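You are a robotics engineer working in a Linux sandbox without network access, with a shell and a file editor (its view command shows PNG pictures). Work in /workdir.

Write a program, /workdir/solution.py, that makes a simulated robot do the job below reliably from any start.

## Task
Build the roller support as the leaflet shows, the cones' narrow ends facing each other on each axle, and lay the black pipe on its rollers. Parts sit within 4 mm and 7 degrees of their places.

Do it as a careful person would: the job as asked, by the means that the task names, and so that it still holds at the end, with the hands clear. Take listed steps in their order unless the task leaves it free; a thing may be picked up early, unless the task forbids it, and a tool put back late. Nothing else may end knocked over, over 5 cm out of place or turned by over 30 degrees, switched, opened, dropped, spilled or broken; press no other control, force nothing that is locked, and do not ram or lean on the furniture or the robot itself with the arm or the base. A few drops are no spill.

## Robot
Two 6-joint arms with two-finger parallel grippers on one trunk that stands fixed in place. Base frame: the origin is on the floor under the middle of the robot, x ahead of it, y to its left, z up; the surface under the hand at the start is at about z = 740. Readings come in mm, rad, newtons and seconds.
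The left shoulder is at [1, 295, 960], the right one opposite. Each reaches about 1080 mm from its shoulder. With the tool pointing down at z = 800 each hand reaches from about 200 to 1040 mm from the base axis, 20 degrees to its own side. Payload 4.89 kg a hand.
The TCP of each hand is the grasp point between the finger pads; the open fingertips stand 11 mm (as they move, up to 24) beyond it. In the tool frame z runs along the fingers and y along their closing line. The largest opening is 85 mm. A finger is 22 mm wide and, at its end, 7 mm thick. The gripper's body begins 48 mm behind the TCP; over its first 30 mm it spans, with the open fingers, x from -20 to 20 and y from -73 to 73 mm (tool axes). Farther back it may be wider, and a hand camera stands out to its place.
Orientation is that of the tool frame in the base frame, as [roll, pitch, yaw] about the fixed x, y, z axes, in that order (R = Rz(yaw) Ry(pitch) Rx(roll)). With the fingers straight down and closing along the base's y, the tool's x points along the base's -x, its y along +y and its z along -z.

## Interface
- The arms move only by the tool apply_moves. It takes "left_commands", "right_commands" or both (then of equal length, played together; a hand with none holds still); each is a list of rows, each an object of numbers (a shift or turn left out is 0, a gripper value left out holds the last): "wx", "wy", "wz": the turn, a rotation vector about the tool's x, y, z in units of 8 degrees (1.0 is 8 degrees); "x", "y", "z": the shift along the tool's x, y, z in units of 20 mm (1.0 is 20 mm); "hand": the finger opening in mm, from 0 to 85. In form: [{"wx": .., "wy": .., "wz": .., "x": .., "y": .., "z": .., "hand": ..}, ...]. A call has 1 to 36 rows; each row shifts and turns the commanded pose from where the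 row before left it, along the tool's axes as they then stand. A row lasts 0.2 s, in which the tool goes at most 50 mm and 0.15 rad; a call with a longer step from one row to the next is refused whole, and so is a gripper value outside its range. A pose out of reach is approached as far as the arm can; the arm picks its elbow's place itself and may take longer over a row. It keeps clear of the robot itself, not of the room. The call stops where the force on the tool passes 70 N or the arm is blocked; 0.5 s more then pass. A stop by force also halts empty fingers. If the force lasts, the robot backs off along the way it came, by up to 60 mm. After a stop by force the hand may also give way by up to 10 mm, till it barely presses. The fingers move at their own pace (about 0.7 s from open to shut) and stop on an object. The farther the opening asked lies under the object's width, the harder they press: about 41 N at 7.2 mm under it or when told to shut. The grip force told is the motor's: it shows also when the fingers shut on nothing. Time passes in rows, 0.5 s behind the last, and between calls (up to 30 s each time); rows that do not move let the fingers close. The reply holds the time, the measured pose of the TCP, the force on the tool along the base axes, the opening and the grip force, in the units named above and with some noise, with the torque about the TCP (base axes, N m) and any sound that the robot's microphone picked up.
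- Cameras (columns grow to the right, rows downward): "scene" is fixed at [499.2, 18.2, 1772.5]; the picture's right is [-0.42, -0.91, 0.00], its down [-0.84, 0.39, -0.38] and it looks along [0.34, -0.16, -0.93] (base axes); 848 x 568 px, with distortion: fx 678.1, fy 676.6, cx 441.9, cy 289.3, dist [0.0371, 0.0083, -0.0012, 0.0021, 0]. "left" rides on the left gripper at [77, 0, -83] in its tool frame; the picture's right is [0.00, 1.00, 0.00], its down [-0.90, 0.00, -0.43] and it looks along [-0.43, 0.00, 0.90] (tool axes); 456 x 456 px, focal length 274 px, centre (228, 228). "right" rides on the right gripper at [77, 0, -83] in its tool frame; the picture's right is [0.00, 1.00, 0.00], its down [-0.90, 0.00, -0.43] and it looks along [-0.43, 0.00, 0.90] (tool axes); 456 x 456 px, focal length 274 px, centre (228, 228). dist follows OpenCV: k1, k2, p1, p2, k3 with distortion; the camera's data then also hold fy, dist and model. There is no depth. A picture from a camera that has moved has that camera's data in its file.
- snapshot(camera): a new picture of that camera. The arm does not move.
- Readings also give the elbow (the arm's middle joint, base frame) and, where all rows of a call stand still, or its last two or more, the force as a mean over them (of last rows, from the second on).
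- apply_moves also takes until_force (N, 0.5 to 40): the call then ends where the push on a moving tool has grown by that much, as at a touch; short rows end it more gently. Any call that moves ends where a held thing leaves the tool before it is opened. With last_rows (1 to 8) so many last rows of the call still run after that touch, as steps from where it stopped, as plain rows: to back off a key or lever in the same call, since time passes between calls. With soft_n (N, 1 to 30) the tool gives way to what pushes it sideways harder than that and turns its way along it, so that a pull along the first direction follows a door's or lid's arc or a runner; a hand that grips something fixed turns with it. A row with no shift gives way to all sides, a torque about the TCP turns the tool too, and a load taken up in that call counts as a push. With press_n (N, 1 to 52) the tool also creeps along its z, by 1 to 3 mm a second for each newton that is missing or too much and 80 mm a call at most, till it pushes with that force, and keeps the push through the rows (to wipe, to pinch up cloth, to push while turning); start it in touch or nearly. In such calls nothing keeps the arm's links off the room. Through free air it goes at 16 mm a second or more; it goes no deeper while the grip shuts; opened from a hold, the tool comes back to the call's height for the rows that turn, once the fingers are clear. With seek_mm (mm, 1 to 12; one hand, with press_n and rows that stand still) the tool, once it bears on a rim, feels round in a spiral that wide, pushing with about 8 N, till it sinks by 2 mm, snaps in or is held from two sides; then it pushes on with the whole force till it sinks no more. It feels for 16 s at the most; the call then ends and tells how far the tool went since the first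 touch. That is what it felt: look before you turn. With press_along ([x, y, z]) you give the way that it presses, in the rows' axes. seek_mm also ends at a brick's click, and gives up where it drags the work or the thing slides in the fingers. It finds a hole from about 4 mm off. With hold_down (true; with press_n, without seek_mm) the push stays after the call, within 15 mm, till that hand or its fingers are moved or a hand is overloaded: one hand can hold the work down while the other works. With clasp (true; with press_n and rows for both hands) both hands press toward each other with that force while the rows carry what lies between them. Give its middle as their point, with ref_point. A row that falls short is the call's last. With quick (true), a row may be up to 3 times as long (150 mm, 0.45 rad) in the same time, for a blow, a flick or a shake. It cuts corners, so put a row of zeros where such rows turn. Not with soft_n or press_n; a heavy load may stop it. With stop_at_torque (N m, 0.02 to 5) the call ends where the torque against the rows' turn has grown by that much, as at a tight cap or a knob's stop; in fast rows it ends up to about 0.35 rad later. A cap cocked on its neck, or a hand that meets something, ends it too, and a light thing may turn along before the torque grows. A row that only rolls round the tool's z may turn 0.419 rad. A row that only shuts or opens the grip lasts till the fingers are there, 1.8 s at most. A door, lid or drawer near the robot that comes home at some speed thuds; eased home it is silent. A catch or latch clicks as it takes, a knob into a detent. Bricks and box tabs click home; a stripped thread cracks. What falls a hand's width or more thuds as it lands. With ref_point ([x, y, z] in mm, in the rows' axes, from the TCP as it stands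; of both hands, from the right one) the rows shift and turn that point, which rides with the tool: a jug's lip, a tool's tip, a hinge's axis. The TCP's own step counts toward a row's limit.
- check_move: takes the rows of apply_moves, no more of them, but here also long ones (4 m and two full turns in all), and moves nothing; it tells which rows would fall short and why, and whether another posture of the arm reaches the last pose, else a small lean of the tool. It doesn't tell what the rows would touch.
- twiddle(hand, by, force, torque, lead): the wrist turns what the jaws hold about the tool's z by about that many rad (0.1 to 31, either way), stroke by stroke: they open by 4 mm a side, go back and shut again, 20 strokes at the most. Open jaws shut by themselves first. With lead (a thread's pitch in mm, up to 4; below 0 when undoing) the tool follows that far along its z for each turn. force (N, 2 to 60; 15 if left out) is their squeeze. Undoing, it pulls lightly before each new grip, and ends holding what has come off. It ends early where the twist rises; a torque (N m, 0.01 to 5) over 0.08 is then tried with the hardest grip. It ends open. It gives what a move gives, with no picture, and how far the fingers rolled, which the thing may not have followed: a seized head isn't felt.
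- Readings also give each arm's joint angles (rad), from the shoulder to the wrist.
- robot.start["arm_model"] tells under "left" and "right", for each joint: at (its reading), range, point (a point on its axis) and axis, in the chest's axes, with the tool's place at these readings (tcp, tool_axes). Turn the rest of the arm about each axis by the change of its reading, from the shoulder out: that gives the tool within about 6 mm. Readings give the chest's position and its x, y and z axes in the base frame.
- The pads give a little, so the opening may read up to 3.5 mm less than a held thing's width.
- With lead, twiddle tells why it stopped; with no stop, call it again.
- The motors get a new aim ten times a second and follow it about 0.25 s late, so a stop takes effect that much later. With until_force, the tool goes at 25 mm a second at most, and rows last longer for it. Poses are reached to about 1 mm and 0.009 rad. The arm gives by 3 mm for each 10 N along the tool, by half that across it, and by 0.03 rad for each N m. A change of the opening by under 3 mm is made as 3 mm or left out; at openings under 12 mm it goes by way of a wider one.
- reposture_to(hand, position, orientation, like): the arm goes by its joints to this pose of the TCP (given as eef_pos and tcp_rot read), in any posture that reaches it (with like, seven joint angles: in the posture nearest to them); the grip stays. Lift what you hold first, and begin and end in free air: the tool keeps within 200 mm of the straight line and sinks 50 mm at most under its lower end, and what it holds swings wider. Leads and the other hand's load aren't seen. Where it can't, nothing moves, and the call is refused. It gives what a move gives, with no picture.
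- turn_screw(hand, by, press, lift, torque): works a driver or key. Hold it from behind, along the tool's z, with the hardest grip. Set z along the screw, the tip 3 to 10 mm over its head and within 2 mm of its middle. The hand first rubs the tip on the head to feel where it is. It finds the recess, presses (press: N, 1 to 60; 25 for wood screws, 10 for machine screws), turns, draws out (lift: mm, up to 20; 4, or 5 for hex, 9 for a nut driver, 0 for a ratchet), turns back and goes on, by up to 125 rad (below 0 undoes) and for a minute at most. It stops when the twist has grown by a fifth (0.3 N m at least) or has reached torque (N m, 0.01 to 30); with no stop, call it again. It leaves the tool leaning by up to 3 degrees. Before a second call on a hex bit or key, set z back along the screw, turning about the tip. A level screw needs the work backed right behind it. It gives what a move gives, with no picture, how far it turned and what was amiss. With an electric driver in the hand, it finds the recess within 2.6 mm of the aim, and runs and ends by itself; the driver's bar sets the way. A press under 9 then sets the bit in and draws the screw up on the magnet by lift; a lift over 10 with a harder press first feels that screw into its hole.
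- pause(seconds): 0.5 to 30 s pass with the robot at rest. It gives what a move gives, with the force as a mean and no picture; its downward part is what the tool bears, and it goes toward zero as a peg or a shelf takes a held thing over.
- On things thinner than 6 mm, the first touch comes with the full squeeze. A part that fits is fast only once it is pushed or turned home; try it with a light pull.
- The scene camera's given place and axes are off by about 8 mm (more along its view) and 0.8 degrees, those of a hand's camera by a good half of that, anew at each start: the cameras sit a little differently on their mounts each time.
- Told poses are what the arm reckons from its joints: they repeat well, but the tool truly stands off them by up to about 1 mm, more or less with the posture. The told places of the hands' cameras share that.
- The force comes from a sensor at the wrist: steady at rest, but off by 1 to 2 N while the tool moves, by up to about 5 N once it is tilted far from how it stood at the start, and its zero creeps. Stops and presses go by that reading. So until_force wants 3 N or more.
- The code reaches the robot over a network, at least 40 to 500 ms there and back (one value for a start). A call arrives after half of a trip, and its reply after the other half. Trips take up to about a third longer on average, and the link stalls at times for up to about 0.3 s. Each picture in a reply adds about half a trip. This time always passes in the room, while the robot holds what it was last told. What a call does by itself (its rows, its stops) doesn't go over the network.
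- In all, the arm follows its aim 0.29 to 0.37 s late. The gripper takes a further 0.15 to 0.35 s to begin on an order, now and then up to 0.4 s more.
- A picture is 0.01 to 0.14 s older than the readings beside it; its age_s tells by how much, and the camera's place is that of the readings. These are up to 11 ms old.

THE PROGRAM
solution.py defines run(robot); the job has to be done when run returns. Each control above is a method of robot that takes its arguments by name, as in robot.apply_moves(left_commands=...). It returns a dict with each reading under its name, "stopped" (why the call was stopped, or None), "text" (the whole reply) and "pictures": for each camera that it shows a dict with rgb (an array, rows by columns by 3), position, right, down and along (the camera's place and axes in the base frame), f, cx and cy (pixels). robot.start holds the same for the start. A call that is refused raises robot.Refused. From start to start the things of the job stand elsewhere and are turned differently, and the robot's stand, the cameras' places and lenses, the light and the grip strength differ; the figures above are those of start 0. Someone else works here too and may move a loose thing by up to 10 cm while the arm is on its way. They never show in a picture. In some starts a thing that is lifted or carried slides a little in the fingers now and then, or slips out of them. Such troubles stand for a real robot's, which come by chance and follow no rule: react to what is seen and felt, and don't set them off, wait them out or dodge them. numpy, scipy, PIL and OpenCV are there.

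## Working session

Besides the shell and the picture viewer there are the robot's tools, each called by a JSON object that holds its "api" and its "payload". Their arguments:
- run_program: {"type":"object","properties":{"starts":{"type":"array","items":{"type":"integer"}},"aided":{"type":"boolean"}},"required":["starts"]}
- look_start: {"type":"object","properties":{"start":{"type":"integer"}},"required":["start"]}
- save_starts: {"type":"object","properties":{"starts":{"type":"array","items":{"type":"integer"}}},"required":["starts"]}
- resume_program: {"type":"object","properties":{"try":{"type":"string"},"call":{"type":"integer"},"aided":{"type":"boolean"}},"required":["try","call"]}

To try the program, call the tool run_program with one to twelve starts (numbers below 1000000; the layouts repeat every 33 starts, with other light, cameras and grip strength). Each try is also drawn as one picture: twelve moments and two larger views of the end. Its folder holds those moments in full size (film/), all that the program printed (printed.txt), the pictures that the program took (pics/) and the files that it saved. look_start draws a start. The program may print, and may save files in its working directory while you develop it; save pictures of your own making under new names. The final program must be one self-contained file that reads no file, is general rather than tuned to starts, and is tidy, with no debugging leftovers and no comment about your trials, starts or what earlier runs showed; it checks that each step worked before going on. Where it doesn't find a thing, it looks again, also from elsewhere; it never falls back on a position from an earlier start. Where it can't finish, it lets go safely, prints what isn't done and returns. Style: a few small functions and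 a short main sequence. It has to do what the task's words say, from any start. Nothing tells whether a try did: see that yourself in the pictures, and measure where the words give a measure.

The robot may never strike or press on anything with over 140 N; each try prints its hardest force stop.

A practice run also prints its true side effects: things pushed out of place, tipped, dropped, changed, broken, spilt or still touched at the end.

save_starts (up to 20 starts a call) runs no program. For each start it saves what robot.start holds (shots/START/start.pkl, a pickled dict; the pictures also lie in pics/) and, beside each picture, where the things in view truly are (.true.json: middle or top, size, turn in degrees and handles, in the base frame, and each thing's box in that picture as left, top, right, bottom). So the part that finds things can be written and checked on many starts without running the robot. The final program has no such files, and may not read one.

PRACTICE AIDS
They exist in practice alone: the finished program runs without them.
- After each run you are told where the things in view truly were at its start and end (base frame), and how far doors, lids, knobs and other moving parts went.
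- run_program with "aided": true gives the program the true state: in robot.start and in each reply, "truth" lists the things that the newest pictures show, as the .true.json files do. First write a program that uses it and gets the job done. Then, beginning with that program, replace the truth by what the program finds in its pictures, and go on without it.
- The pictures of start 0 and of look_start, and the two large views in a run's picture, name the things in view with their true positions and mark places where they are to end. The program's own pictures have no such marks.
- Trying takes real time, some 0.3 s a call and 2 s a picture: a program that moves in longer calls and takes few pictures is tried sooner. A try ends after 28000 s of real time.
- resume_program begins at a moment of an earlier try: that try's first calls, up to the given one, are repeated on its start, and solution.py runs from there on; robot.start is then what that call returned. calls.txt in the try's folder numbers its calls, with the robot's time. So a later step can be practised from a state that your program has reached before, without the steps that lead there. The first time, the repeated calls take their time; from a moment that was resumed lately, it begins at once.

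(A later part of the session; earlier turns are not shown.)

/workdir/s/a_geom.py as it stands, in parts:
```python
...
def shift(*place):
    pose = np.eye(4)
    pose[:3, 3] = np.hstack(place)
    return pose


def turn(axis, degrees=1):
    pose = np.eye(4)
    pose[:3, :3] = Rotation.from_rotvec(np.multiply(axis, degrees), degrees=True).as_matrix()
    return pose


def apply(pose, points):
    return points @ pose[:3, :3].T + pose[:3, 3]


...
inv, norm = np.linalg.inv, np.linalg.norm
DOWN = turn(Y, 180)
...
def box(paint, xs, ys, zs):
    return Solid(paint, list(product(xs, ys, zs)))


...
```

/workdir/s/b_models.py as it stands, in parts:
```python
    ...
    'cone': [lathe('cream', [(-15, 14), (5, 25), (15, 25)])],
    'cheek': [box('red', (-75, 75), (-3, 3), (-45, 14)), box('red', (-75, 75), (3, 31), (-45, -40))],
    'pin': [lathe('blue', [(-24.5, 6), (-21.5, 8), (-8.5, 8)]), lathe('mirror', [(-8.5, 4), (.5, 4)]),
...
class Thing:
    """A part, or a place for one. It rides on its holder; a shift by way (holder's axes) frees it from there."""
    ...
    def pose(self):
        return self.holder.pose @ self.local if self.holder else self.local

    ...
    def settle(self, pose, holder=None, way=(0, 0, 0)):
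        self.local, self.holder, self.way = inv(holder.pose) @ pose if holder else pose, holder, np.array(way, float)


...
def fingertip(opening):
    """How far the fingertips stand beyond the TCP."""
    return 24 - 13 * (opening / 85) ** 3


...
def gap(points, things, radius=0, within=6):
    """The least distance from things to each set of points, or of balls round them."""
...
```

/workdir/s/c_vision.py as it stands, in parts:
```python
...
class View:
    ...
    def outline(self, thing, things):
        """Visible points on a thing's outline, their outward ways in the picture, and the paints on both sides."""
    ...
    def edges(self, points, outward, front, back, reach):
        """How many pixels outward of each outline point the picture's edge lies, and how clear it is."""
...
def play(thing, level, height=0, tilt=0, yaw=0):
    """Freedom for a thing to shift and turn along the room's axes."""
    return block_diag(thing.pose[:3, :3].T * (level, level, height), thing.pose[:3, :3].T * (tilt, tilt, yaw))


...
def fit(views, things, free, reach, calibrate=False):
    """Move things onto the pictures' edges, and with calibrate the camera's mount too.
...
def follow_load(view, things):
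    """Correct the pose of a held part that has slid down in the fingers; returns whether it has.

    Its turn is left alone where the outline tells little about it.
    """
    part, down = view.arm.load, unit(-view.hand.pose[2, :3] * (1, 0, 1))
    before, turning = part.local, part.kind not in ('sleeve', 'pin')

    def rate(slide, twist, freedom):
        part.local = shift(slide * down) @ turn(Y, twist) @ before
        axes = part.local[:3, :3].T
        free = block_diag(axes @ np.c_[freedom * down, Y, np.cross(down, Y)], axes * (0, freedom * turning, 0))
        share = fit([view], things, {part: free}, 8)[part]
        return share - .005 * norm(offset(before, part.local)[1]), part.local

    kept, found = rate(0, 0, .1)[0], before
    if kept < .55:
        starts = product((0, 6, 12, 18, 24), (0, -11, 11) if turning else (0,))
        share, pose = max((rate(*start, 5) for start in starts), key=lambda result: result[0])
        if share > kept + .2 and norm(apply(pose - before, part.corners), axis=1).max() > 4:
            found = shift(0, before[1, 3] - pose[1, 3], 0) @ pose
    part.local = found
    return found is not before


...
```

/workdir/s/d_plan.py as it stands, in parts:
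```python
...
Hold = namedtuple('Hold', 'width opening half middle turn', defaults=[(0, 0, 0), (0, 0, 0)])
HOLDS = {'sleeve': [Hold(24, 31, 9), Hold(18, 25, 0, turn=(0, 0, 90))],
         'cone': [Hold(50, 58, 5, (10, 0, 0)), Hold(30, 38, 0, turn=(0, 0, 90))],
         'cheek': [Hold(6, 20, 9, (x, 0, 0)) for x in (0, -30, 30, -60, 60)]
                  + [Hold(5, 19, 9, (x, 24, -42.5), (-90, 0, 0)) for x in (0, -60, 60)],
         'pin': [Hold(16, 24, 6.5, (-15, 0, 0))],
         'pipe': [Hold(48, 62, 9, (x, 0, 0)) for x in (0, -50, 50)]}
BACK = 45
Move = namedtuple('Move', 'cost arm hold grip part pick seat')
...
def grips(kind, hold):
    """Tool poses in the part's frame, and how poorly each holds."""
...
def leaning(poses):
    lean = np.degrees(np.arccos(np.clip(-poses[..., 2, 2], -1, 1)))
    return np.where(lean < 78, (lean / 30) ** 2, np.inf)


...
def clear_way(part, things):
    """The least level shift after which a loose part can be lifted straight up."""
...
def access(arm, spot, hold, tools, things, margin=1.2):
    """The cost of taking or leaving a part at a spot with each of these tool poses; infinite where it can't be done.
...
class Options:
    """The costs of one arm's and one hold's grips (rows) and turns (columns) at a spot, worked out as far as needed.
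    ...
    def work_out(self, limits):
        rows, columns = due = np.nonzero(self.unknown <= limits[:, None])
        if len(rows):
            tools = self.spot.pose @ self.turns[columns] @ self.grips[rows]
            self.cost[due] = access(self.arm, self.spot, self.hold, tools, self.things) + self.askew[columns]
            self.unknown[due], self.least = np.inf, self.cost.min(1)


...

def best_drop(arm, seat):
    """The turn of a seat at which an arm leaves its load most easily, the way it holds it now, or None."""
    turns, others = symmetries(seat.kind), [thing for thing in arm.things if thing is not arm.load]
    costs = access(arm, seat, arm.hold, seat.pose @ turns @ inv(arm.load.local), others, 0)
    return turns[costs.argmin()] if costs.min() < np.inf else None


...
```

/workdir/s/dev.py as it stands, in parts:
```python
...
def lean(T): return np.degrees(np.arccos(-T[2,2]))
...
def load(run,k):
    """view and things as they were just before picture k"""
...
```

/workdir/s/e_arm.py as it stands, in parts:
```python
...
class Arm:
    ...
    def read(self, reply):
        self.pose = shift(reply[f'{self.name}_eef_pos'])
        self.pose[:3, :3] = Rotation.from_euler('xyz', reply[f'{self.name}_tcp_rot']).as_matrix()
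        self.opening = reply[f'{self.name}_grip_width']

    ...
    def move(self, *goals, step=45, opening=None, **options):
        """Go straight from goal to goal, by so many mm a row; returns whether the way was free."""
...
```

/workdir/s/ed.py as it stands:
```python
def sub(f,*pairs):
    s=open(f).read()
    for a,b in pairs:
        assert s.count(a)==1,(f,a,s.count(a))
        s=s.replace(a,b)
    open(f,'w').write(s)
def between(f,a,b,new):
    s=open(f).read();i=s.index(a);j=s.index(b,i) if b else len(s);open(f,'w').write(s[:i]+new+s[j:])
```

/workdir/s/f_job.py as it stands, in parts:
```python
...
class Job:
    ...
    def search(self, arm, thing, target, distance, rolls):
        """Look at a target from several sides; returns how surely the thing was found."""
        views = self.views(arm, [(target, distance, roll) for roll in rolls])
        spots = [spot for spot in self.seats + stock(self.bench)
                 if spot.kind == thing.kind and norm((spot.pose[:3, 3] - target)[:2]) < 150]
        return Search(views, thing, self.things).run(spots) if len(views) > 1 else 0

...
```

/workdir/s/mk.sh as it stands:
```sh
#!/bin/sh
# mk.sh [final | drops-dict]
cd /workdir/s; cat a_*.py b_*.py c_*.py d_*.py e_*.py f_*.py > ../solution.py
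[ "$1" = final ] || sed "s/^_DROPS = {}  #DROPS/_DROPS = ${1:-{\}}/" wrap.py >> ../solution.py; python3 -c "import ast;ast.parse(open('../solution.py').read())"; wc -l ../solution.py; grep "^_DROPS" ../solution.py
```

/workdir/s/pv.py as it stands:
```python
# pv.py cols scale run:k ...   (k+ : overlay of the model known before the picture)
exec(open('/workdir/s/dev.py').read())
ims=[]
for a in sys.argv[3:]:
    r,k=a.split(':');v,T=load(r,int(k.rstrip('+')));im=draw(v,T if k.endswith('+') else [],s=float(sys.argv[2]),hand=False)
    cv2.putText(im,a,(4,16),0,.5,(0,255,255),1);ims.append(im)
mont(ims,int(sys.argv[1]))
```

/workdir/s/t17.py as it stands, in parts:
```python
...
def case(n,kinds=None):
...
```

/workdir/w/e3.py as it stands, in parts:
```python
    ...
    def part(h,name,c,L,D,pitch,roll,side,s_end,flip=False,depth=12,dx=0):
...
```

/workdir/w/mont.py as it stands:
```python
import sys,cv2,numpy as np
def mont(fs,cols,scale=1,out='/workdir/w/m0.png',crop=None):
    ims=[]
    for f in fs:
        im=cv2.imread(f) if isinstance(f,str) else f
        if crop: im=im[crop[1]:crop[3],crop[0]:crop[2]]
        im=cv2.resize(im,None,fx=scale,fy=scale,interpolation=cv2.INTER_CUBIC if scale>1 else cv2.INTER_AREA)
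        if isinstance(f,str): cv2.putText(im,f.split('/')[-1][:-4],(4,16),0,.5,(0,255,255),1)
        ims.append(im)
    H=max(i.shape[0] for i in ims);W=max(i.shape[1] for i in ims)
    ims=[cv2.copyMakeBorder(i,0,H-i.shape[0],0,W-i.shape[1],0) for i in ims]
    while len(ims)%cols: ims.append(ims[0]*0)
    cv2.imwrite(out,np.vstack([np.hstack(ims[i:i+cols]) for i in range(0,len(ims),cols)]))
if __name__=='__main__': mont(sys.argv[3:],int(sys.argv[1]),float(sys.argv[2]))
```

```bash
cd /workdir/s; ./mk.sh final; cd ../runs; awk '$1>460 && $1<610' 028_start3/log.txt | cut -c1-200; echo; awk '$1>504 && $1<530' 028_start2/log.txt | cut -c1-200; echo;  awk '$1>648 && $1<700' 028_start2/log.txt | cut -c1-200
```

```text
1158 ../solution.py
 461.8 c173   see p43 sleeve 0.84[-1.0 -0.1 0 0 0 0] 0.87[0.1 -0.1 -1.0 1.2 0.3 0.3] -> err[-0.3 1.3 0.1] tilt90/90 
 461.8 c173 PLAN cheek right cost 0.2 hold 0 from [705.3 39.3 785.0] to [766.8 -143.1 795.7] held [0 0 -2.0] axis [-1.0 0 0] 1.2s
 466.0 c175   see p44 cheek 0.75[-0.1 -0.4 0 0 0 0] 0.77[-1.4 -0.7 0 0 0 0.1] -> err[1.3 -0.1 0.5] tilt0/0 
 484.6 c181   held p45 cheek 0.41[0 -1.0 0 0 0 0] 16 SLID [0 0.2 0] [1.3 0 5.5] err[-0.5 1.7 -5.4] tilt0/0
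 484.6 c181   see p45 chair 0.58[-1.5 -0.3 0 0 0 -0.2] 0.59[-1.6 -0.4 0 0 0 -0.2] -> err[-0.1 0.9 0.5] tilt0/0 
 490.8 c183   held p46 cheek 0.89[-0.1 1.0 0 0 0 0] 1  err[-0.3 1.5 -5.2] tilt0/0
 494.9 c185   STOP right row 11 (right hand): the force on the tool changed by as mu [741.3, -136.2, 796.7] F [-1.7, -0.8, -1.3] w 6.0
 496.3 c186   STOP right row 4 (right hand): the force on the tool changed by as muc [741.4, -136.1, 796.7] F [-2.1, -0.5, -1.0] w 6.0
 497.7 c187   STOP right row 4 (right hand): the force on the tool changed by as muc [741.4, -136.1, 796.6] F [-1.3, -0.9, -1.1] w 6.0
 498.9 c188  TROUBLE slide_home False
 502.6 c190   STOP right row 10 (right hand): the force on the tool changed by as mu [741.2, -136.6, 800.6] F [-0.7, -0.5, -2.3] w 6.0
 503.9 c191   STOP right row 4 (right hand): the force on the tool changed by as muc [741.2, -136.4, 800.6] F [-0.5, -0.6, -2.0] w 6.0
 505.4 c192   STOP right row 5 (right hand): the force on the tool changed by as muc [741.2, -136.5, 800.5] F [-1.1, -0.5, -2.2] w 6.0
 506.5 c193  TROUBLE slide_home False
 510.4 c195   STOP right row 11 (right hand): the force on the tool changed by as mu [741.0, -137.2, 795.8] F [-0.8, -0.8, -1.5] w 6.0
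 516.8 c198   STOP right row 9 (right hand): the force on the tool changed by as muc [765.8, -141.9, 792.5] F [-1.6, -0.8, -0.5] w 6.0
 516.8 c198   home F [-1.6, -0.8, -0.5] off [0.3 -0.2 -3.7] axis [1.0 0 0]
 521.7 c202   see p47 cheek 0.72[0 0.8 0 0 0 -0.1] 0.78[0.2 0.9 0.3 0.1 -1.7 -0.2] -> err[-0.8 0.8 -2.4] tilt0/0 
 521.7 c202  TROUBLE in put Missing the cheek is not where it was
 530.8 c207   search p49 chair 0.96 [862.7 -163.5 740.0 0 0 -11.9] None err[0.4 0.7 0.5] tilt0/0 4.2s
 550.2 c213   search p52 chair 0.94 [862.7 -163.6 740.0 0 0 -12.0] None err[0.4 0.7 0.5] tilt0/0 7.6s
 569.0 c217   search p54 cheek 0.86 [765.8 -143.4 793.5 0 0.3 77.9] chair err[0.1 0.4 -0.9] tilt0/0 0.7s
 585.1 c223   search p57 cheek 0.83 [765.7 -143.9 794.9 -1.0 -0.7 78.1] chair err[0.3 -0.1 0.2] tilt0/1 1.4s
 585.1 c223 PLAN pin right cost 2.8 hold 0 from [690.5 200.5 774.5] to [745.7 -190.0 802.0] held [-10.5 0 28.3] axis [-0.1 0 1.0] 0.9s
 596.8 c226   see p58 pin 0.85[-0.2 0 0 0 0 -0.1] 0.85[-0.1 -0.2 -0.2 0.1 0.7 -1.1] -> err[-0.6 0.3 0.7] tilt180/180 

 505.4 c179   see p43 sleeve 0.84[-1.6 0.1 -0.1 0 0 0] 0.86[-0.6 0.1 -1.4 0.7 0.4 0.1] -> err[0.5 2.0 0.8] tilt90/90 
 505.4 c179 PLAN cheek right cost 0.6 hold 0 from [790.2 72.2 785.0] to [794.7 -113.3 795.7] held [0 0 -2.0] axis [-1.0 0 -0.1] 1.2s
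 516.7 c182   see p44 cheek 0.88[-0.1 0.7 0 0 0 0.1] 0.88[-0.1 0.7 0 0 0 0.1] -> err[-0.2 0.7 0.5] tilt0/0 
 526.4 c186  TROUBLE in take Missing the cheek is not where it was

 649.6 c228   see p58 cheek 0.81[0 0.1 0 0 0 0.1] 0.86[-0.7 0 0.2 -0.1 1.4 0.1] -> err[0.5 0.6 2.2] tilt0/0 
 649.6 c228 PLAN pin left cost 2.6 hold 0 from [740.5 199.9 774.5] to [747.1 -95.7 802.0] held [-8.5 0 28.4] axis [0 0 1.0] 0.7s
 658.1 c231   see p59 pin 0.86[0.3 0 0 0 0 -0.1] 0.86[-0.5 0 -0.3 -0.4 -0.6 -0.4] -> err[0.7 0.4 0.2] tilt180/180 
 676.8 c237   held p60 pin 0.53[0 -0.5 -1.1 0 0 0] 6  err[-0.6 -0.9 0] tilt180/180
 676.8 c237   see p60 chair 0.65[-0.5 -0.7 0 0 0 0] 0.66[-0.7 -1.2 0 0 0 -0.2] -> err[-0.4 0.6 0.5] tilt0/0 
 680.2 c239   held p61 pin 0.62[0 -0.4 -0.9 0 0 0] 1  err[-0.7 -0.5 -0.4] tilt180/180
 684.9 c241   STOP left row 14 (left hand): the force on the tool changed by as muc [748.2, -87.3, 854.8] F [0.4, -0.4, 0.5] w 16.0
 686.8 c242   STOP left row 7 (left hand): the force on the tool changed by as much [748.3, -87.4, 854.8] F [0.2, -0.1, 0.5] w 16.0
 688.7 c243   STOP left row 7 (left hand): the force on the tool changed by as much [748.3, -87.4, 854.8] F [0.5, -0.1, 0.7] w 16.0
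 689.8 c244  TROUBLE slide_home False
 699.0 c248   STOP left row 11 (left hand): the force on the tool changed by as muc [747.6, -89.5, 830.6] F [-0.5, 0.6, 1.4] w 16.0
 699.0 c248   home F [-0.5, 0.6, 1.4] off [-0.1 0.4 -0.3] axis [1.0 0 0]
```

{"api": "run_program", "payload": {"starts": [100,101]}}

```text
start 100: the program ran to its end; ended at 883 s after 316 calls; force stops 0; side effects: none; picture: runs/029_start100/film.png
truly, at the start (base frame, mm): roller chair middle [740.0, 23.0, 774.0], turned -174.0 degrees; spacer sleeve middle [888.0, 247.0, 794.0], turned -90.0 degrees; cone roller middle [881.0, 185.0, 794.0], turned -90.0 degrees; cone roller middle [881.0, 105.0, 794.0], turned -90.0 degrees; spacer sleeve middle [888.0, 43.0, 794.0], turned -90.0 degrees; linch pin middle [690.0, 250.0, 774.0], turned -90.0 degrees; spacer sleeve middle [888.0, -323.0, 794.0], turned -90.0 degrees; cone roller middle [881.0, -385.0, 794.0], turned -90.0 degrees; cone roller middle [881.0, -465.0, 794.0], turned -90.0 degrees; spacer sleeve middle [888.0, -527.0, 794.0], turned -90.0 degrees; linch pin middle [750.0, 250.0, 774.0], turned -90.0 degrees; front cheek middle [705.0, 172.0, 769.0], turned -6.0 degrees; heating pipe middle [716.0, -410.0, 770.0], turned -180.0 degrees
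truly, at the end (base frame, mm): roller chair middle [740.0, 23.0, 774.0], turned -174.0 degrees; spacer sleeve middle [788.0, 41.0, 794.0], turned -174.0 degrees; cone roller middle [791.0, 17.0, 794.0], turned 6.0 degrees; cone roller middle [692.0, 7.0, 794.0], turned 6.0 degrees; spacer sleeve middle [797.0, -36.0, 794.0], turned -174.0 degrees; linch pin middle [687.0, 52.0, 802.0], turned -174.0 degrees; spacer sleeve middle [697.0, -47.0, 794.0], turned -174.0 degrees; cone roller middle [695.0, -23.0, 794.0], turned -174.0 degrees; cone roller middle [794.0, -13.0, 794.0], turned -174.0 degrees; spacer sleeve middle [689.0, 30.0, 794.0], turned -174.0 degrees; linch pin middle [786.0, 62.0, 802.0], turned -159.0 degrees; front cheek middle [737.0, 62.0, 779.0], turned -174.0 degrees; heating pipe middle [743.0, -3.0, 835.0], turned -84.0 degrees

start 101: the program ran to its end; ended at 912 s after 326 calls; force stops 0; side effects: none; picture: runs/029_start101/film.png
truly, at the start (base frame, mm): roller chair middle [791.0, -138.0, 774.0], turned 171.0 degrees; spacer sleeve middle [938.0, 197.0, 794.0], turned -90.0 degrees; cone roller middle [931.0, 135.0, 794.0], turned -90.0 degrees; cone roller middle [931.0, 55.0, 794.0], turned -90.0 degrees; spacer sleeve middle [938.0, -7.0, 794.0], turned -90.0 degrees; linch pin middle [740.0, 200.0, 774.0], turned -90.0 degrees; spacer sleeve middle [938.0, -373.0, 794.0], turned -90.0 degrees; cone roller middle [931.0, -435.0, 794.0], turned -90.0 degrees; cone roller middle [931.0, -515.0, 794.0], turned -90.0 degrees; spacer sleeve middle [938.0, -577.0, 794.0], turned -90.0 degrees; linch pin middle [800.0, 200.0, 774.0], turned -90.0 degrees; front cheek middle [780.0, 62.0, 769.0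], turned -45.0 degrees; heating pipe middle [766.0, -460.0, 770.0], turned -180.0 degrees
truly, at the end (base frame, mm): roller chair middle [791.0, -138.0, 774.0], turned 171.0 degrees; spacer sleeve middle [842.0, -133.0, 794.0], turned 171.0 degrees; cone roller middle [839.0, -156.0, 794.0], turned -9.0 degrees; cone roller middle [740.0, -141.0, 794.0], turned -9.0 degrees; spacer sleeve middle [831.0, -210.0, 794.0], turned 171.0 degrees; linch pin middle [746.0, -97.0, 802.0], turned 171.0 degrees; spacer sleeve middle [732.0, -195.0, 794.0], turned 171.0 degrees; cone roller middle [735.0, -171.0, 794.0], turned 171.0 degrees; cone roller middle [834.0, -186.0, 794.0], turned 171.0 degrees; spacer sleeve middle [744.0, -118.0, 794.0], turned 171.0 degrees; linch pin middle [845.0, -111.0, 802.0], turned -53.0 degrees; front cheek middle [797.0, -99.0, 779.0], turned 171.0 degrees; heating pipe middle [787.0, -164.0, 835.0], turned -99.0 degrees
```

```bash
cd /workdir/s; python3 pv.py 3 1.2 27.1:76 28.3:45+ 28.3:46+
```

```text
(no output)
```

View /workdir/w/m0.png

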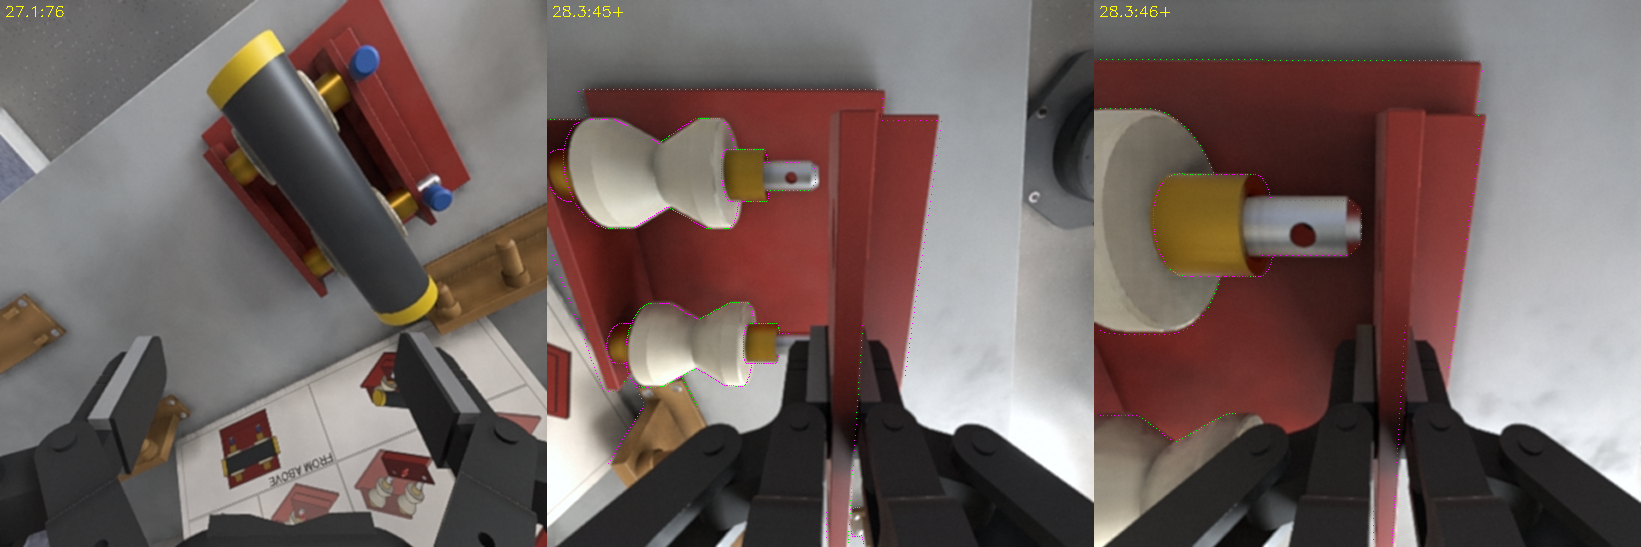

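```bash
cd /workdir/s; cat t15.py; cat t16.py; grep -h "held" ../runs/02[3-8]*/log.txt | grep SLID | cut -c1-150
```

```text
exec(open('/workdir/s/dev.py').read())
for run in sys.argv[1:]:
    b=world(int(run.split('.')[1])%33)[0];o=[]
    for f in sorted(glob.glob(rundir(run)+'/v_*.pkl'))[9:60:4]:
        d=pickle.load(open(f,'rb'));L=d['state']['things'][0][1];w,t=offset(b.pose,L);o.append(f'{w[0]:.1f},{w[1]:.1f},{t[2]:.1f}')
    print(run,' '.join(o))
# left camera calibration variants, judged on later left views
exec(open('/workdir/s/dev.py').read())
for run in sys.argv[1:]:
    v6,T=load(run,6);views=[load(run,k)[0] for k in (6,7,8)];white=load(run,9)[0].arms['left'].white
    later=[]
    for f in sorted(glob.glob(rundir(run)+'/v_*.pkl'))[9:]:
        d=pickle.load(open(f,'rb'))
        if d['cam']=='left': later.append(int(f[-7:-4]))
    later=later[::max(1,len(later)//8)];truth=world(int(run.split('.')[1])%33)[0]
    base=[t.local for t in T];out=''
    for lv,yaw in ((3,1),(1,0),(.2,0),(.01,0)):
        arm=FakeArm()
        for t,b in zip(T,base): t.local=b
        for v in views: v.rgb=v.rgb*v.arm.white/white;v.arm=arm;arm.white=white
        for reach in (16,4): fit(views,T,{t:play(t,lv,yaw=yaw) for t in T if not t.holder},reach,True)
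        E=[]
        for k in later:
            v,U=load(run,k);v.arm.mount=arm.mount;U[0].local=T[0].local
            for t in U:
                if t.kind not in('bench','chair'): continue
                tr=[x for x in v.d['truth'] if x['name']=='roller chair']
                if t.kind=='chair' and not tr: continue
                ref=truth.pose if t.kind=='bench' else chair_pose(tr[0])
                if t.kind=='chair': t.local=ref
                pts=v.outline(t,U)[0]
                if len(pts)<60: continue
                s=fit([v],U,{t:play(t,3,yaw=.2*(t.kind=='chair'))},6)[t];c=pts.mean(0)
                if s>.4: E.append(norm((apply(t.pose@inv(ref),c)-c)[:2]))
        out+=f' | {np.mean(E):.2f} max {np.max(E):.2f} m{arm.mount[:3,3].round(1)}'
    print(run,len(E),out,flush=True)
 703.9 c238   held p66 cheek 0.75[-0.7 0.2 -3.7 0 -0.2 0] 1 SLID [0 -0.2 0] [0.2 0 3.8] err[-0.1 -0.1 -3.4] tilt0/0
1058.6 c353   held p112 cheek 0.86[0 -0.6 -5.7 0 -5.3 0] 1 SLID [0 -5.3 0] [2.1 0 5.3] err[0.2 0.1 -3.2] tilt3/5
1136.7 c375   held p123 cheek 0.87[0.5 0.2 -9.7 0 -5.6 0] 1 SLID [0 -5.6 0] [2.4 0 9.4] err[-0.1 -0.3 -3.4] tilt3/6
 557.3 c192   held p49 cheek 0.88[-0.2 -0.2 -8.0 0 0.8 0] 1 SLID [0 0.8 0] [-0.8 0 8.0] err[-0.2 0.2 -2.7] tilt1/1
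 608.4 c208   held p56 cheek 0.91[0.2 -0.2 -5.8 0 1.2 0] 1 SLID [0 1.2 0] [-0.8 0 5.7] err[-0.1 0.3 -2.5] tilt1/1
 847.9 c289   held p85 cheek 0.86[0.6 0.1 -6.6 0 -0.8 0] 1 SLID [0 0.8 0] [-0.3 0 6.6] err[0.3 0.6 -3.4] tilt1/1
 902.1 c306   held p92 cheek 0.89[0.5 0.3 -10.1 0 -1.7 0] 1 SLID [0 1.7 0] [-0.7 0 10.1] err[0.1 0.7 -5.0] tilt2/2
 449.8 c169   held p42 cheek 0.90[0.4 0.2 -4.2 0 0.5 0] 1 SLID [0 0.5 0] [-0.4 0 4.2] err[-0.3 0.7 -4.1] tilt0/0
 370.9 c138   held p34 sleeve 0.14[-0.1 -0.2 -2.9 0 0 0] 5 SLID [0 0 0] [1.7 0 13.7] err[2.6 -0.3 -1.7] tilt100/90
 475.8 c171   held p48 sleeve 0.64[-0.6 0.3 -7.2 0 0 0] 5 SLID [0 0 0] [1.4 0 7.3] err[3.1 -0.1 -1.7] tilt94/90
1492.6 c474   held p157 cheek 0.78[0 0.1 -2.5 0 -1.5 0] 1 SLID [0 -1.5 0] [-1.5 0 2.0] err[1.1 12.8 -5.8] tilt1/2
 630.4 c220   held p60 cheek 0.91[-0.6 1.0 -3.5 0 -0.6 0] 1 SLID [0 -0.6 0] [0.6 0 3.5] err[0 0.4 -3.3] tilt0/1
 165.7 c54   held p17 sleeve 0.03[0.3 -0.5 0 0 0 0] 6 SLID [0 0 0] [2.6 0 19.3] err[-0.1 -0.8 -0.6] tilt86/90
 165.1 c55   held p17 sleeve 0.05[0.1 0.3 0 0 0 0] 6 SLID [0 0 0] [3.1 0 20.4] err[0.3 -0.6 -0.6] tilt90/90
 550.5 c189   held p46 cheek 0.54[1.8 -0.6 0 0 0 0] 16 SLID [0 0.2 0] [1.7 0 3.3] err[0.6 -0.5 -2.5] tilt0/0
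 484.6 c181   held p45 cheek 0.41[0 -1.0 0 0 0 0] 16 SLID [0 0.2 0] [1.3 0 5.5] err[-0.5 1.7 -5.4] tilt0/0
```

```bash
cd /workdir/s; grep -n "held p.*\(cheek\|pipe\)" ../runs/027*/log.txt | head -3;  python3 pv.py 2 1.2 27.1:60 27.1:72
```

```text
92: 713.3 c242   held p60 cheek 0.73[0.2 0.1 0 0 0 0] 1  err[-0.1 -0.1 -0.2] tilt0/0
94: 718.9 c244   held p61 cheek 0.83[0.2 -0.3 0 0 0 0] 1  err[-0.3 0.3 -0.5] tilt0/0
121: 876.1 c306   held p72 pipe 0.84[-0.4 0.1 0.1 0 0.1 0] 1  err[-0.2 0.3 -1.3] tilt90/90
```

View /workdir/w/m0.png

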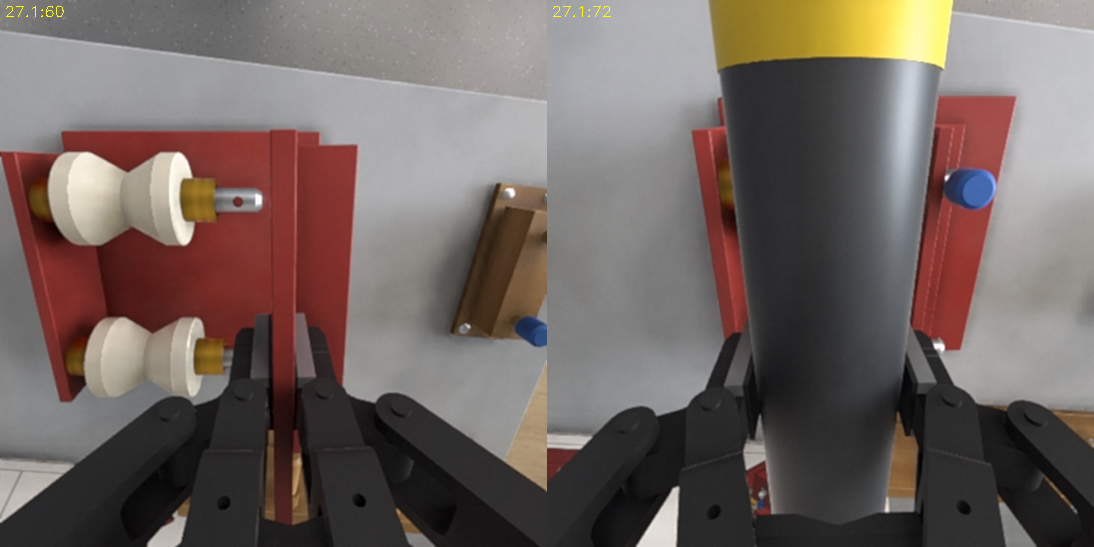

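```bash
cd /workdir/s; cat > t20.py <<'E'
exec(open('/workdir/s/dev.py').read())
import re
R={}
for d in sorted(glob.glob('/workdir/runs/02[3-8]*')):
    run=d.split('/')[-1].replace('_start','.')
    if not os.path.exists(d+'/log.txt'): continue
    for l in open(d+'/log.txt'):
        m=re.search(r'(held|see) p(\d+) cheek',l)
        if not m: continue
        v,T=load(run,int(m[2]));c=[t for t in T if t.kind=='cheek'][0]
        tr=[x for x in v.d['truth'] if x['name']=='front cheek']
        if not tr or tr[0]['tilt']>0: continue
        cen=apply(c.pose,(c.corners.min(0)+c.corners.max(0))/2);e=tr[0]['centre']-cen
        if norm(e[:2])>3: continue
        c.settle(shift(0,0,e[2]+.0)@c.pose,c.holder)
        s=fit([v],T,{c:play(c,2,0,0,.5)},5)[c]
        P,o,f,b=v.outline(c,T)
        if len(P)<20: continue
        er,w=v.edges(P,o,f,b,3);L=apply(inv(c.pose),P);mm=er*apply(inv(v.camera),P)[:,2]/v.focal
        g={'footY':(L[:,1]>30.5)&(abs(L[:,0])<74.9),'footEnd':(L[:,1]>3.5)&(abs(L[:,0])>74.9),'top+':(L[:,2]>13.5)&(L[:,1]>2.9)&(abs(L[:,0])<74.9),'top-':(L[:,2]>13.5)&(L[:,1]<-2.9)&(abs(L[:,0])<74.9),'topEnd':(L[:,2]>13.5)&(abs(L[:,0])>74.9),'bot-':(L[:,2]<-44.5)&(L[:,1]<-2.9),'side':(abs(L[:,0])>74.9)&(L[:,2]>-39)&(L[:,2]<13)}
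        o=''
        for k,q in g.items():
            q=q&(w>.5)
            if q.sum()>2: o+=f' {k}:{np.median(mm[q]):.1f}({q.sum()})';R.setdefault((m[1],k),[]).append(np.median(mm[q]))
        print(run,m[1],m[2],f'{s:.2f}',o)
for k,v in R.items(): print(k,len(v),np.round(np.median(v),2))
E
python3 t20.py | tail -50
```

```text
023.7 see 62 0.88  footY:-0.2(63) footEnd:-0.4(23) top+:-0.1(19) top-:-0.1(71) topEnd:-0.2(3)
023.7 held 63 0.86  footY:-0.5(45) footEnd:-0.2(9) top+:-0.0(31) top-:-0.2(31)
023.7 held 64 0.89  footY:-0.3(45) top+:-0.1(35) top-:-0.1(34)
023.7 see 65 0.77  top+:-0.1(26) topEnd:-0.0(3) side:-0.2(4)
027.1 see 59 0.95  footY:-0.3(63) footEnd:-0.3(22) top+:-0.1(18) top-:-0.2(72) topEnd:-0.2(6)
027.1 held 60 0.73  footY:-0.6(41) footEnd:-0.2(8) top+:0.2(17) top-:-0.1(20) topEnd:0.0(4)
027.1 held 61 0.82  footY:-0.5(41) top+:0.2(31) top-:-0.2(31)
027.1 see 62 0.77  top+:-0.1(25) topEnd:-0.1(3) side:-0.3(5)
028.14 see 48 0.87  footY:-0.4(63) footEnd:-0.4(24) top+:0.1(19) top-:-0.2(71) topEnd:-0.7(3)
028.14 held 49 0.58  footY:-0.9(43) top+:-0.1(38) top-:-0.2(42)
028.14 held 50 0.82  footY:-0.4(43) top+:-0.0(37) top-:-0.1(40)
028.14 see 51 0.82  top+:-0.0(26) top-:-0.0(33) topEnd:0.8(3)
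028.15 see 59 0.84  footY:-0.1(63) footEnd:-0.3(23) top+:-0.3(19) topEnd:-0.2(6) side:-0.2(5)
028.15 held 60 0.82  footY:-0.4(45) footEnd:-0.1(9) top+:0.2(34) top-:-0.3(28)
028.15 held 61 0.86  footY:-0.5(44) top+:-0.0(34) top-:-0.3(32)
028.15 see 62 0.82  top+:-0.0(27) top-:0.0(33) topEnd:-1.3(3)
028.2 see 44 0.89  footY:-0.3(63) footEnd:-0.3(24) top+:-0.1(17) top-:-0.2(72) topEnd:-0.4(6)
028.2 see 55 0.94  footY:-0.2(64) footEnd:-0.3(23) top-:-0.2(71) topEnd:-0.2(7) side:-0.2(14)
028.2 held 56 0.65  footY:-0.8(40) footEnd:-0.2(7) top+:0.0(27) top-:-0.1(32) topEnd:0.0(5)
028.2 held 57 0.84  footY:-0.5(40) top+:0.2(24) top-:-0.2(24)
028.2 see 58 0.86  top+:-0.0(24) top-:0.0(31) topEnd:-0.0(3)
028.20 see 44 0.92  footY:-0.4(59) footEnd:-0.9(6) top+:0.1(25) bot-:-0.3(52) side:-0.2(16)
028.20 held 45 0.84  footY:-0.6(53) footEnd:-0.1(26) top+:0.2(19) top-:-0.1(12) topEnd:-1.1(3) side:-0.0(33)
028.20 held 46 0.82  footY:-0.4(54) footEnd:-0.1(26) top+:0.7(24) top-:-0.2(12) side:-0.0(33)
028.20 see 47 0.90  footY:-0.3(58) footEnd:-0.2(30) top+:-0.0(26) top-:-0.2(51) side:-0.2(19)
028.20 see 48 0.84  footY:-0.3(63) footEnd:-0.3(24) top+:-0.0(18) topEnd:-0.3(3) side:-0.6(5)
028.20 held 49 0.85  footY:-0.3(42) footEnd:-0.0(9) top+:0.3(32) top-:-0.4(36)
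028.20 held 50 0.84  footY:-0.1(43) top+:0.3(29)
028.20 see 51 0.77  top+:-0.1(26) topEnd:-0.1(3) side:-0.5(4)
028.3 see 44 0.93  footY:-0.5(63) footEnd:-0.4(21) top+:-0.1(20) topEnd:-0.3(7) bot-:-0.8(22) side:-0.4(4)
028.3 held 46 0.71  footY:-0.3(43) top+:0.2(30) side:-0.6(7)
028.3 see 47 0.78  top+:-0.2(26) topEnd:-0.1(3) side:-0.6(6)
028.5 see 44 0.92  footY:-0.2(63) footEnd:-0.2(23) top+:0.0(20) topEnd:-0.2(6) side:-0.3(5)
028.5 held 45 0.90  footY:-0.4(44) footEnd:-0.1(9) top+:-0.1(38) top-:-0.2(37)
028.5 held 46 0.87  footY:-0.4(44) top+:-0.1(36) top-:-0.2(35)
028.5 see 47 0.85  top+:-0.0(26) top-:0.0(32) topEnd:-0.3(3)
('see', 'footY') 38 -0.28
('see', 'footEnd') 38 -0.27
('see', 'top+') 48 -0.01
('see', 'top-') 35 -0.15
('see', 'topEnd') 36 -0.19
('held', 'footY') 80 -0.47
('held', 'footEnd') 58 -0.11
('held', 'top+') 74 0.04
('held', 'top-') 69 -0.15
('held', 'topEnd') 31 -0.07
('see', 'side') 25 -0.24
('held', 'side') 20 -0.12
('held', 'bot-') 1 -0.12
('see', 'bot-') 2 -0.53
```

```bash
cd /workdir/s; python3 - <<'E'
exec(open('ed.py').read())
sub('b_models.py',("box('red', (-75, 75), (3, 31), (-45, -40))","box('red', (-75, 75), (3, 30.7), (-45, -40.5))"))
sub('c_vision.py',("part.corners), axis=1).max() > 4:","part.corners), axis=1).max() > 6:"))
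E
awk '$1>504 && $1<600' ../runs/028_start2/log.txt | cut -c1-200; sed -n '180,188p' ../runs/028_start2/calls.txt
```

```text
 505.4 c179   see p43 sleeve 0.84[-1.6 0.1 -0.1 0 0 0] 0.86[-0.6 0.1 -1.4 0.7 0.4 0.1] -> err[0.5 2.0 0.8] tilt90/90 
 505.4 c179 PLAN cheek right cost 0.6 hold 0 from [790.2 72.2 785.0] to [794.7 -113.3 795.7] held [0 0 -2.0] axis [-1.0 0 -0.1] 1.2s
 516.7 c182   see p44 cheek 0.88[-0.1 0.7 0 0 0 0.1] 0.88[-0.1 0.7 0 0 0 0.1] -> err[-0.2 0.7 0.5] tilt0/0 
 526.4 c186  TROUBLE in take Missing the cheek is not where it was
 539.2 c192   search p46 chair 0.96 [779.8 -211.4 740.0 0 0 -98.7] None err[0 -0.4 0.5] tilt0/0 4.2s
 558.7 c198   search p49 chair 0.97 [779.9 -211.3 740.0 0 0 -98.7] None err[0.1 -0.3 0.5] tilt0/0 7.3s
 579.0 c203   search p51 cheek 0.97 [860.0 66.7 785.0 0 0 127.2] None err[-0.2 1.3 0.5] tilt0/0 2.1s
 596.2 c209   search p54 cheek 0.98 [860.4 66.7 785.0 0 0 127.1] None err[0.2 1.3 0.5] tilt0/0 3.5s
 596.2 c209 PLAN cheek right cost 2.1 hold 0 from [860.4 66.7 785.0] to [794.9 -113.4 795.7] held [0 0 -2.0] axis [-1.0 0 -0.1] 0.7s
180 515.2 s apply_moves
181 516.7 s apply_moves
182 516.8 s snapshot
183 518.7 s apply_moves
184 523.4 s apply_moves
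185 524.9 s apply_moves
186 526.4 s apply_moves
187 528.0 s apply_moves
188 529.7 s apply_moves
```

```bash
cd /workdir/s; grep -h -A12 "left the tool" ../runs/02[3-8]*/log.txt | grep -E "left the tool|search p.* (sleeve|cone|pin|cheek|pipe)" | cut -c1-170 | head -40
```

```text
 934.4 c320   STOP right row 5 (right hand): the held thing left the tool; the comma [796.9, 69.3, 887.1] F [-0.3, 1.0, 0.3] w 0.0
 987.1 c337   search p102 cheek 0.96 [796.4 17.4 743.0 89.7 8.6 8.6] None err[0.5 0.6 0] tilt90/90 2.2s
1004.5 c343   search p105 cheek 0.91 [796.6 17.5 743.0 89.7 8.5 8.5] None err[0.7 0.7 0] tilt90/90 4.1s
1193.6 c397   STOP right row 7 (right hand): the held thing left the tool; the comma [797.7, -101.3, 880.4] F [-1.1, -0.3, 0.8] w 0.0
1242.8 c413   search p129 cheek 0.80 [795.9 -99.8 794.4 0.6 0.3 -6.9] chair err[-0.4 0.2 0.1] tilt0/1 0.6s
1258.7 c419   search p132 cheek 0.80 [796.0 -100.0 794.5 0.6 0.1 -7.0] chair err[-0.4 0.1 0.1] tilt0/1 1.1s
 597.9 c221   STOP right row 14 (right hand): the held thing left the tool; the comm [706.3, -97.2, 887.8] F [0.2, 0.0, -0.2] w 0.0
 646.5 c237   search p66 cheek 0.46 [754.5 -80.6 786.8 26.2 -30.2 -79.2] None err[-9.1 -4.7 15.7] tilt91/37 4.2s
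 665.6 c243   search p69 cheek 0.26 [790.0 -169.0 795.2 -1.0 0.5 82.8] chair err[-7.8 -93.5 12.6] tilt91/1 6.8s
 683.4 c247   search p71 cheek 0.40 [791.8 -169.2 794.6 -0.3 0.6 82.8] chair err[-6.1 -93.6 12.2] tilt91/1 4.6s
 702.9 c253   search p74 cheek 0.81 [799.3 -73.4 751.4 61.4 75.6 67.8] None err[-0.3 1.0 -1.8] tilt91/90 6.7s
 203.2 c63   STOP right row 10 (right hand): the held thing left the tool; the comm [779.7, -305.4, 821.2] F [-0.6, 0.1, -0.4] w 0.0
 248.1 c79   search p30 sleeve 0.65 [874.9 -461.4 749.9 -10.8 -4.8 12.3] None err[1.9 -0.4 -2.1] tilt90/86 1.3s
 265.9 c85   search p33 sleeve 0.74 [872.8 -460.4 752.0 0 0 19.5] None err[-0.2 0.6 0] tilt90/90 0.9s
 332.9 c113   STOP left row 19 (left hand): the held thing left the tool; the comma [679.8, 91.3, 870.4] F [0.5, 0.2, 0.3] w 22.9
 388.0 c131   search p35 cone 0.72 [642.6 151.2 755.0 0.2 90.0 -0.2] None err[0.6 0.2 -3.0] tilt7/180 1.9s
 405.3 c137   search p38 cone 0.79 [642.7 149.6 757.7 2.5 88.0 10.2] None err[0.7 -1.4 -0.3] tilt7/172 5.2s
 320.2 c113   STOP left row 36 (left hand): the held thing left the tool; the comma [712.9, -32.3, 871.9] F [-0.1, 0.3, -0.2] w 38.1
 370.9 c130   search p35 cone 0.89 [698.3 2.8 755.0 0.4 90.0 -0.4] None err[0.3 -0.2 0] tilt0/180 1.7s
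 387.8 c136   search p38 cone 0.91 [698.3 2.6 755.0 1.2 90.0 -1.2] None err[0.3 -0.4 0] tilt0/180 1.1s
```

```bash
cd /workdir/s; python3 - <<'E'
exec(open('ed.py').read())
sub('d_plan.py',("def best_drop(arm, seat):",'''def any_pinch(arms, part, things):
    """The easiest way to pinch a loose part at whatever angle and draw it out along the fingers, or None."""
    middle, moves = apply(part.pose, part.solids[0].corners.mean(0)), []
    turns = [shift(middle) @ turn(Z, yaw) @ turn(Y, pitch) @ turn(X, roll) @ DOWN
             for yaw, pitch, roll in product(range(0, 360, 15), range(-72, 73, 12), (-25, 0, 25))]
    for arm, opening in product(arms, (23, 30, 37, 58)):
        hold, tip = Hold(opening - 6, opening, 0), fingertip(opening - 6)
        tools = np.array([turns @ shift(aside, 0, depth - tip) for aside in (-7, 0, 7) for depth in (3, 7, 13)]).reshape(-1, 4, 4)
        x, y, z = np.moveaxis((part.corners @ (inv(tools) @ part.pose)[:, :3, :3].swapaxes(1, 2)) + (inv(tools) @ part.pose)[:, None, :3, 3], -1, 0)
        reach = np.where((abs(x) < 14) & (z < tip + 2), abs(y), 0).max(1)
        tools = tools[(reach < opening / 2 - 2.5) & (leaning(tools) < np.inf)]
        ways = -BACK * tools[:, :3, 2]
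        path = middle + np.concatenate([ways[:, None] * np.linspace(.1, 1, 8)[:, None], ways[:, None] + np.outer(range(10, 70, 10), Z)], 1)
        free = gap(path, things, within=20) > min(gap(middle[None], things, within=20), 12) - 1
        tools, ways = tools[free], ways[free]
        if len(tools):
            costs = access(arm, Thing(part.kind, part.pose, way=ways), hold, tools, things) + (tools[:, :3, 2] * (tools[:, :3, 3] + tip * tools[:, :3, 2] - middle)).sum(1) ** -1 * 15
            best = costs.argmin()
            if costs[best] < np.inf:
                moves.append(Move(costs[best], arm, hold, inv(part.pose) @ tools[best], part, np.eye(4), None))
    return min(moves, key=lambda move: move.cost, default=None)


def best_drop(arm, seat):'''))
E
cat > t21.py <<'E'
exec(open('/workdir/s/t17.py').read().split("\nif __name__")[0])
def pick(j,p,things):
    best=np.inf
    for arm in j.arms:
      for hi,h in enumerate(HOLDS[p.kind]):
        o=Options(things,arm,h,p,False);o.work_out(np.full(len(o.grips),20.));best=min(best,(o.least+grips(p.kind,h)[1]).min())
    return best
for n in map(int,sys.argv[1].split(',')) if ',' in sys.argv[1] else range(int(sys.argv[1]),int(sys.argv[1])+int(sys.argv[2])):
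    j,seat,p,txt=case(n,sys.argv[3:]);T=[t for t in j.things if t is not p];p.way=clear_way(p,T);c=pick(j,p,T)
    if c<8: print(n,'easy',flush=True);continue
    t0=time.time();m=any_pinch(j.arms,p,T)
    print(txt,f'yaw {np.degrees(np.arctan2(p.pose[1,0],p.pose[0,0])):.0f} square {c:.1f} any',m and f'{m.cost:.1f} o{m.hold.opening} lean {lean(p.pose@m.grip):.0f}',f'{time.time()-t0:.0f}s',flush=True)
E
(timeout 500 python3 t21.py 0 50 sleeve > /tmp/a.txt &  timeout 500 python3 t21.py 50 50 sleeve > /tmp/b.txt; wait); cat /tmp/a.txt /tmp/b.txt | grep -c easy; cat /tmp/a.txt /tmp/b.txt | grep -v easy
```

```text
83
1 L15 s6 sleeve t1 h0 b[ -34. -395.] c[302. -72.] yaw -14 square inf any 6.9 o30 lean 48 1s
9 L13 s1 sleeve t1 h10 b[-90.  32.] c[-104.  -52.] yaw 10 square inf any 6.5 o30 lean 48 1s
16 L17 s6 sleeve t0 h6 b[  -3. -356.] c[320. -82.] yaw -45 square inf any None 1s
17 L24 s1 sleeve t1 h10 b[-91.  73.] c[-23.   5.] yaw -95 square inf any None 1s
27 L0 s1 sleeve t0 h6 b[ -8. 178.] c[ 93. 167.] yaw 106 square 8.8 any 5.1 o58 lean 48 1s
28 L21 s0 sleeve t0 h6 b[  -6. -183.] c[124. -89.] yaw -77 square inf any None 1s
38 L8 s7 sleeve t0 h0 b[-48. 331.] c[203. 226.] yaw -135 square inf any 3.4 o58 lean 24 1s
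39 L32 s6 sleeve t1 h0 b[ -33. -356.] c[-386. -110.] yaw 54 square inf any 6.9 o30 lean 48 1s
44 L22 s1 sleeve t1 h0 b[-24. 217.] c[-289.  101.] yaw 59 square 9.1 any 6.7 o30 lean 48 1s
48 L4 s7 sleeve t0 h0 b[-37. 384.] c[-474.  -80.] yaw -106 square 8.9 any 7.5 o37 lean 48 1s
50 L25 s6 sleeve t1 h10 b[-169.  -43.] c[-86. -44.] yaw 145 square inf any 6.7 o58 lean 48 1s
54 L10 s6 sleeve t0 h10 b[-48.  22.] c[-97. -64.] yaw 62 square inf any 4.6 o58 lean 12 1s
57 L2 s7 sleeve t0 h0 b[-46. 397.] c[-431.   53.] yaw 174 square inf any 5.1 o37 lean 36 1s
69 L1 s6 sleeve t1 h0 b[ -38. -392.] c[490.  60.] yaw -14 square 8.5 any 7.3 o30 lean 36 1s
76 L18 s0 sleeve t0 h0 b[ -24. -206.] c[-171.  166.] yaw 11 square inf any 7.0 o58 lean 24 1s
88 L16 s7 sleeve t0 h6 b[ -5. 372.] c[-103.  400.] yaw 132 square inf any None 1s
91 L24 s1 sleeve t0 h0 b[-35. 146.] c[ 39. -62.] yaw -163 square inf any 4.6 o37 lean 12 1s
```

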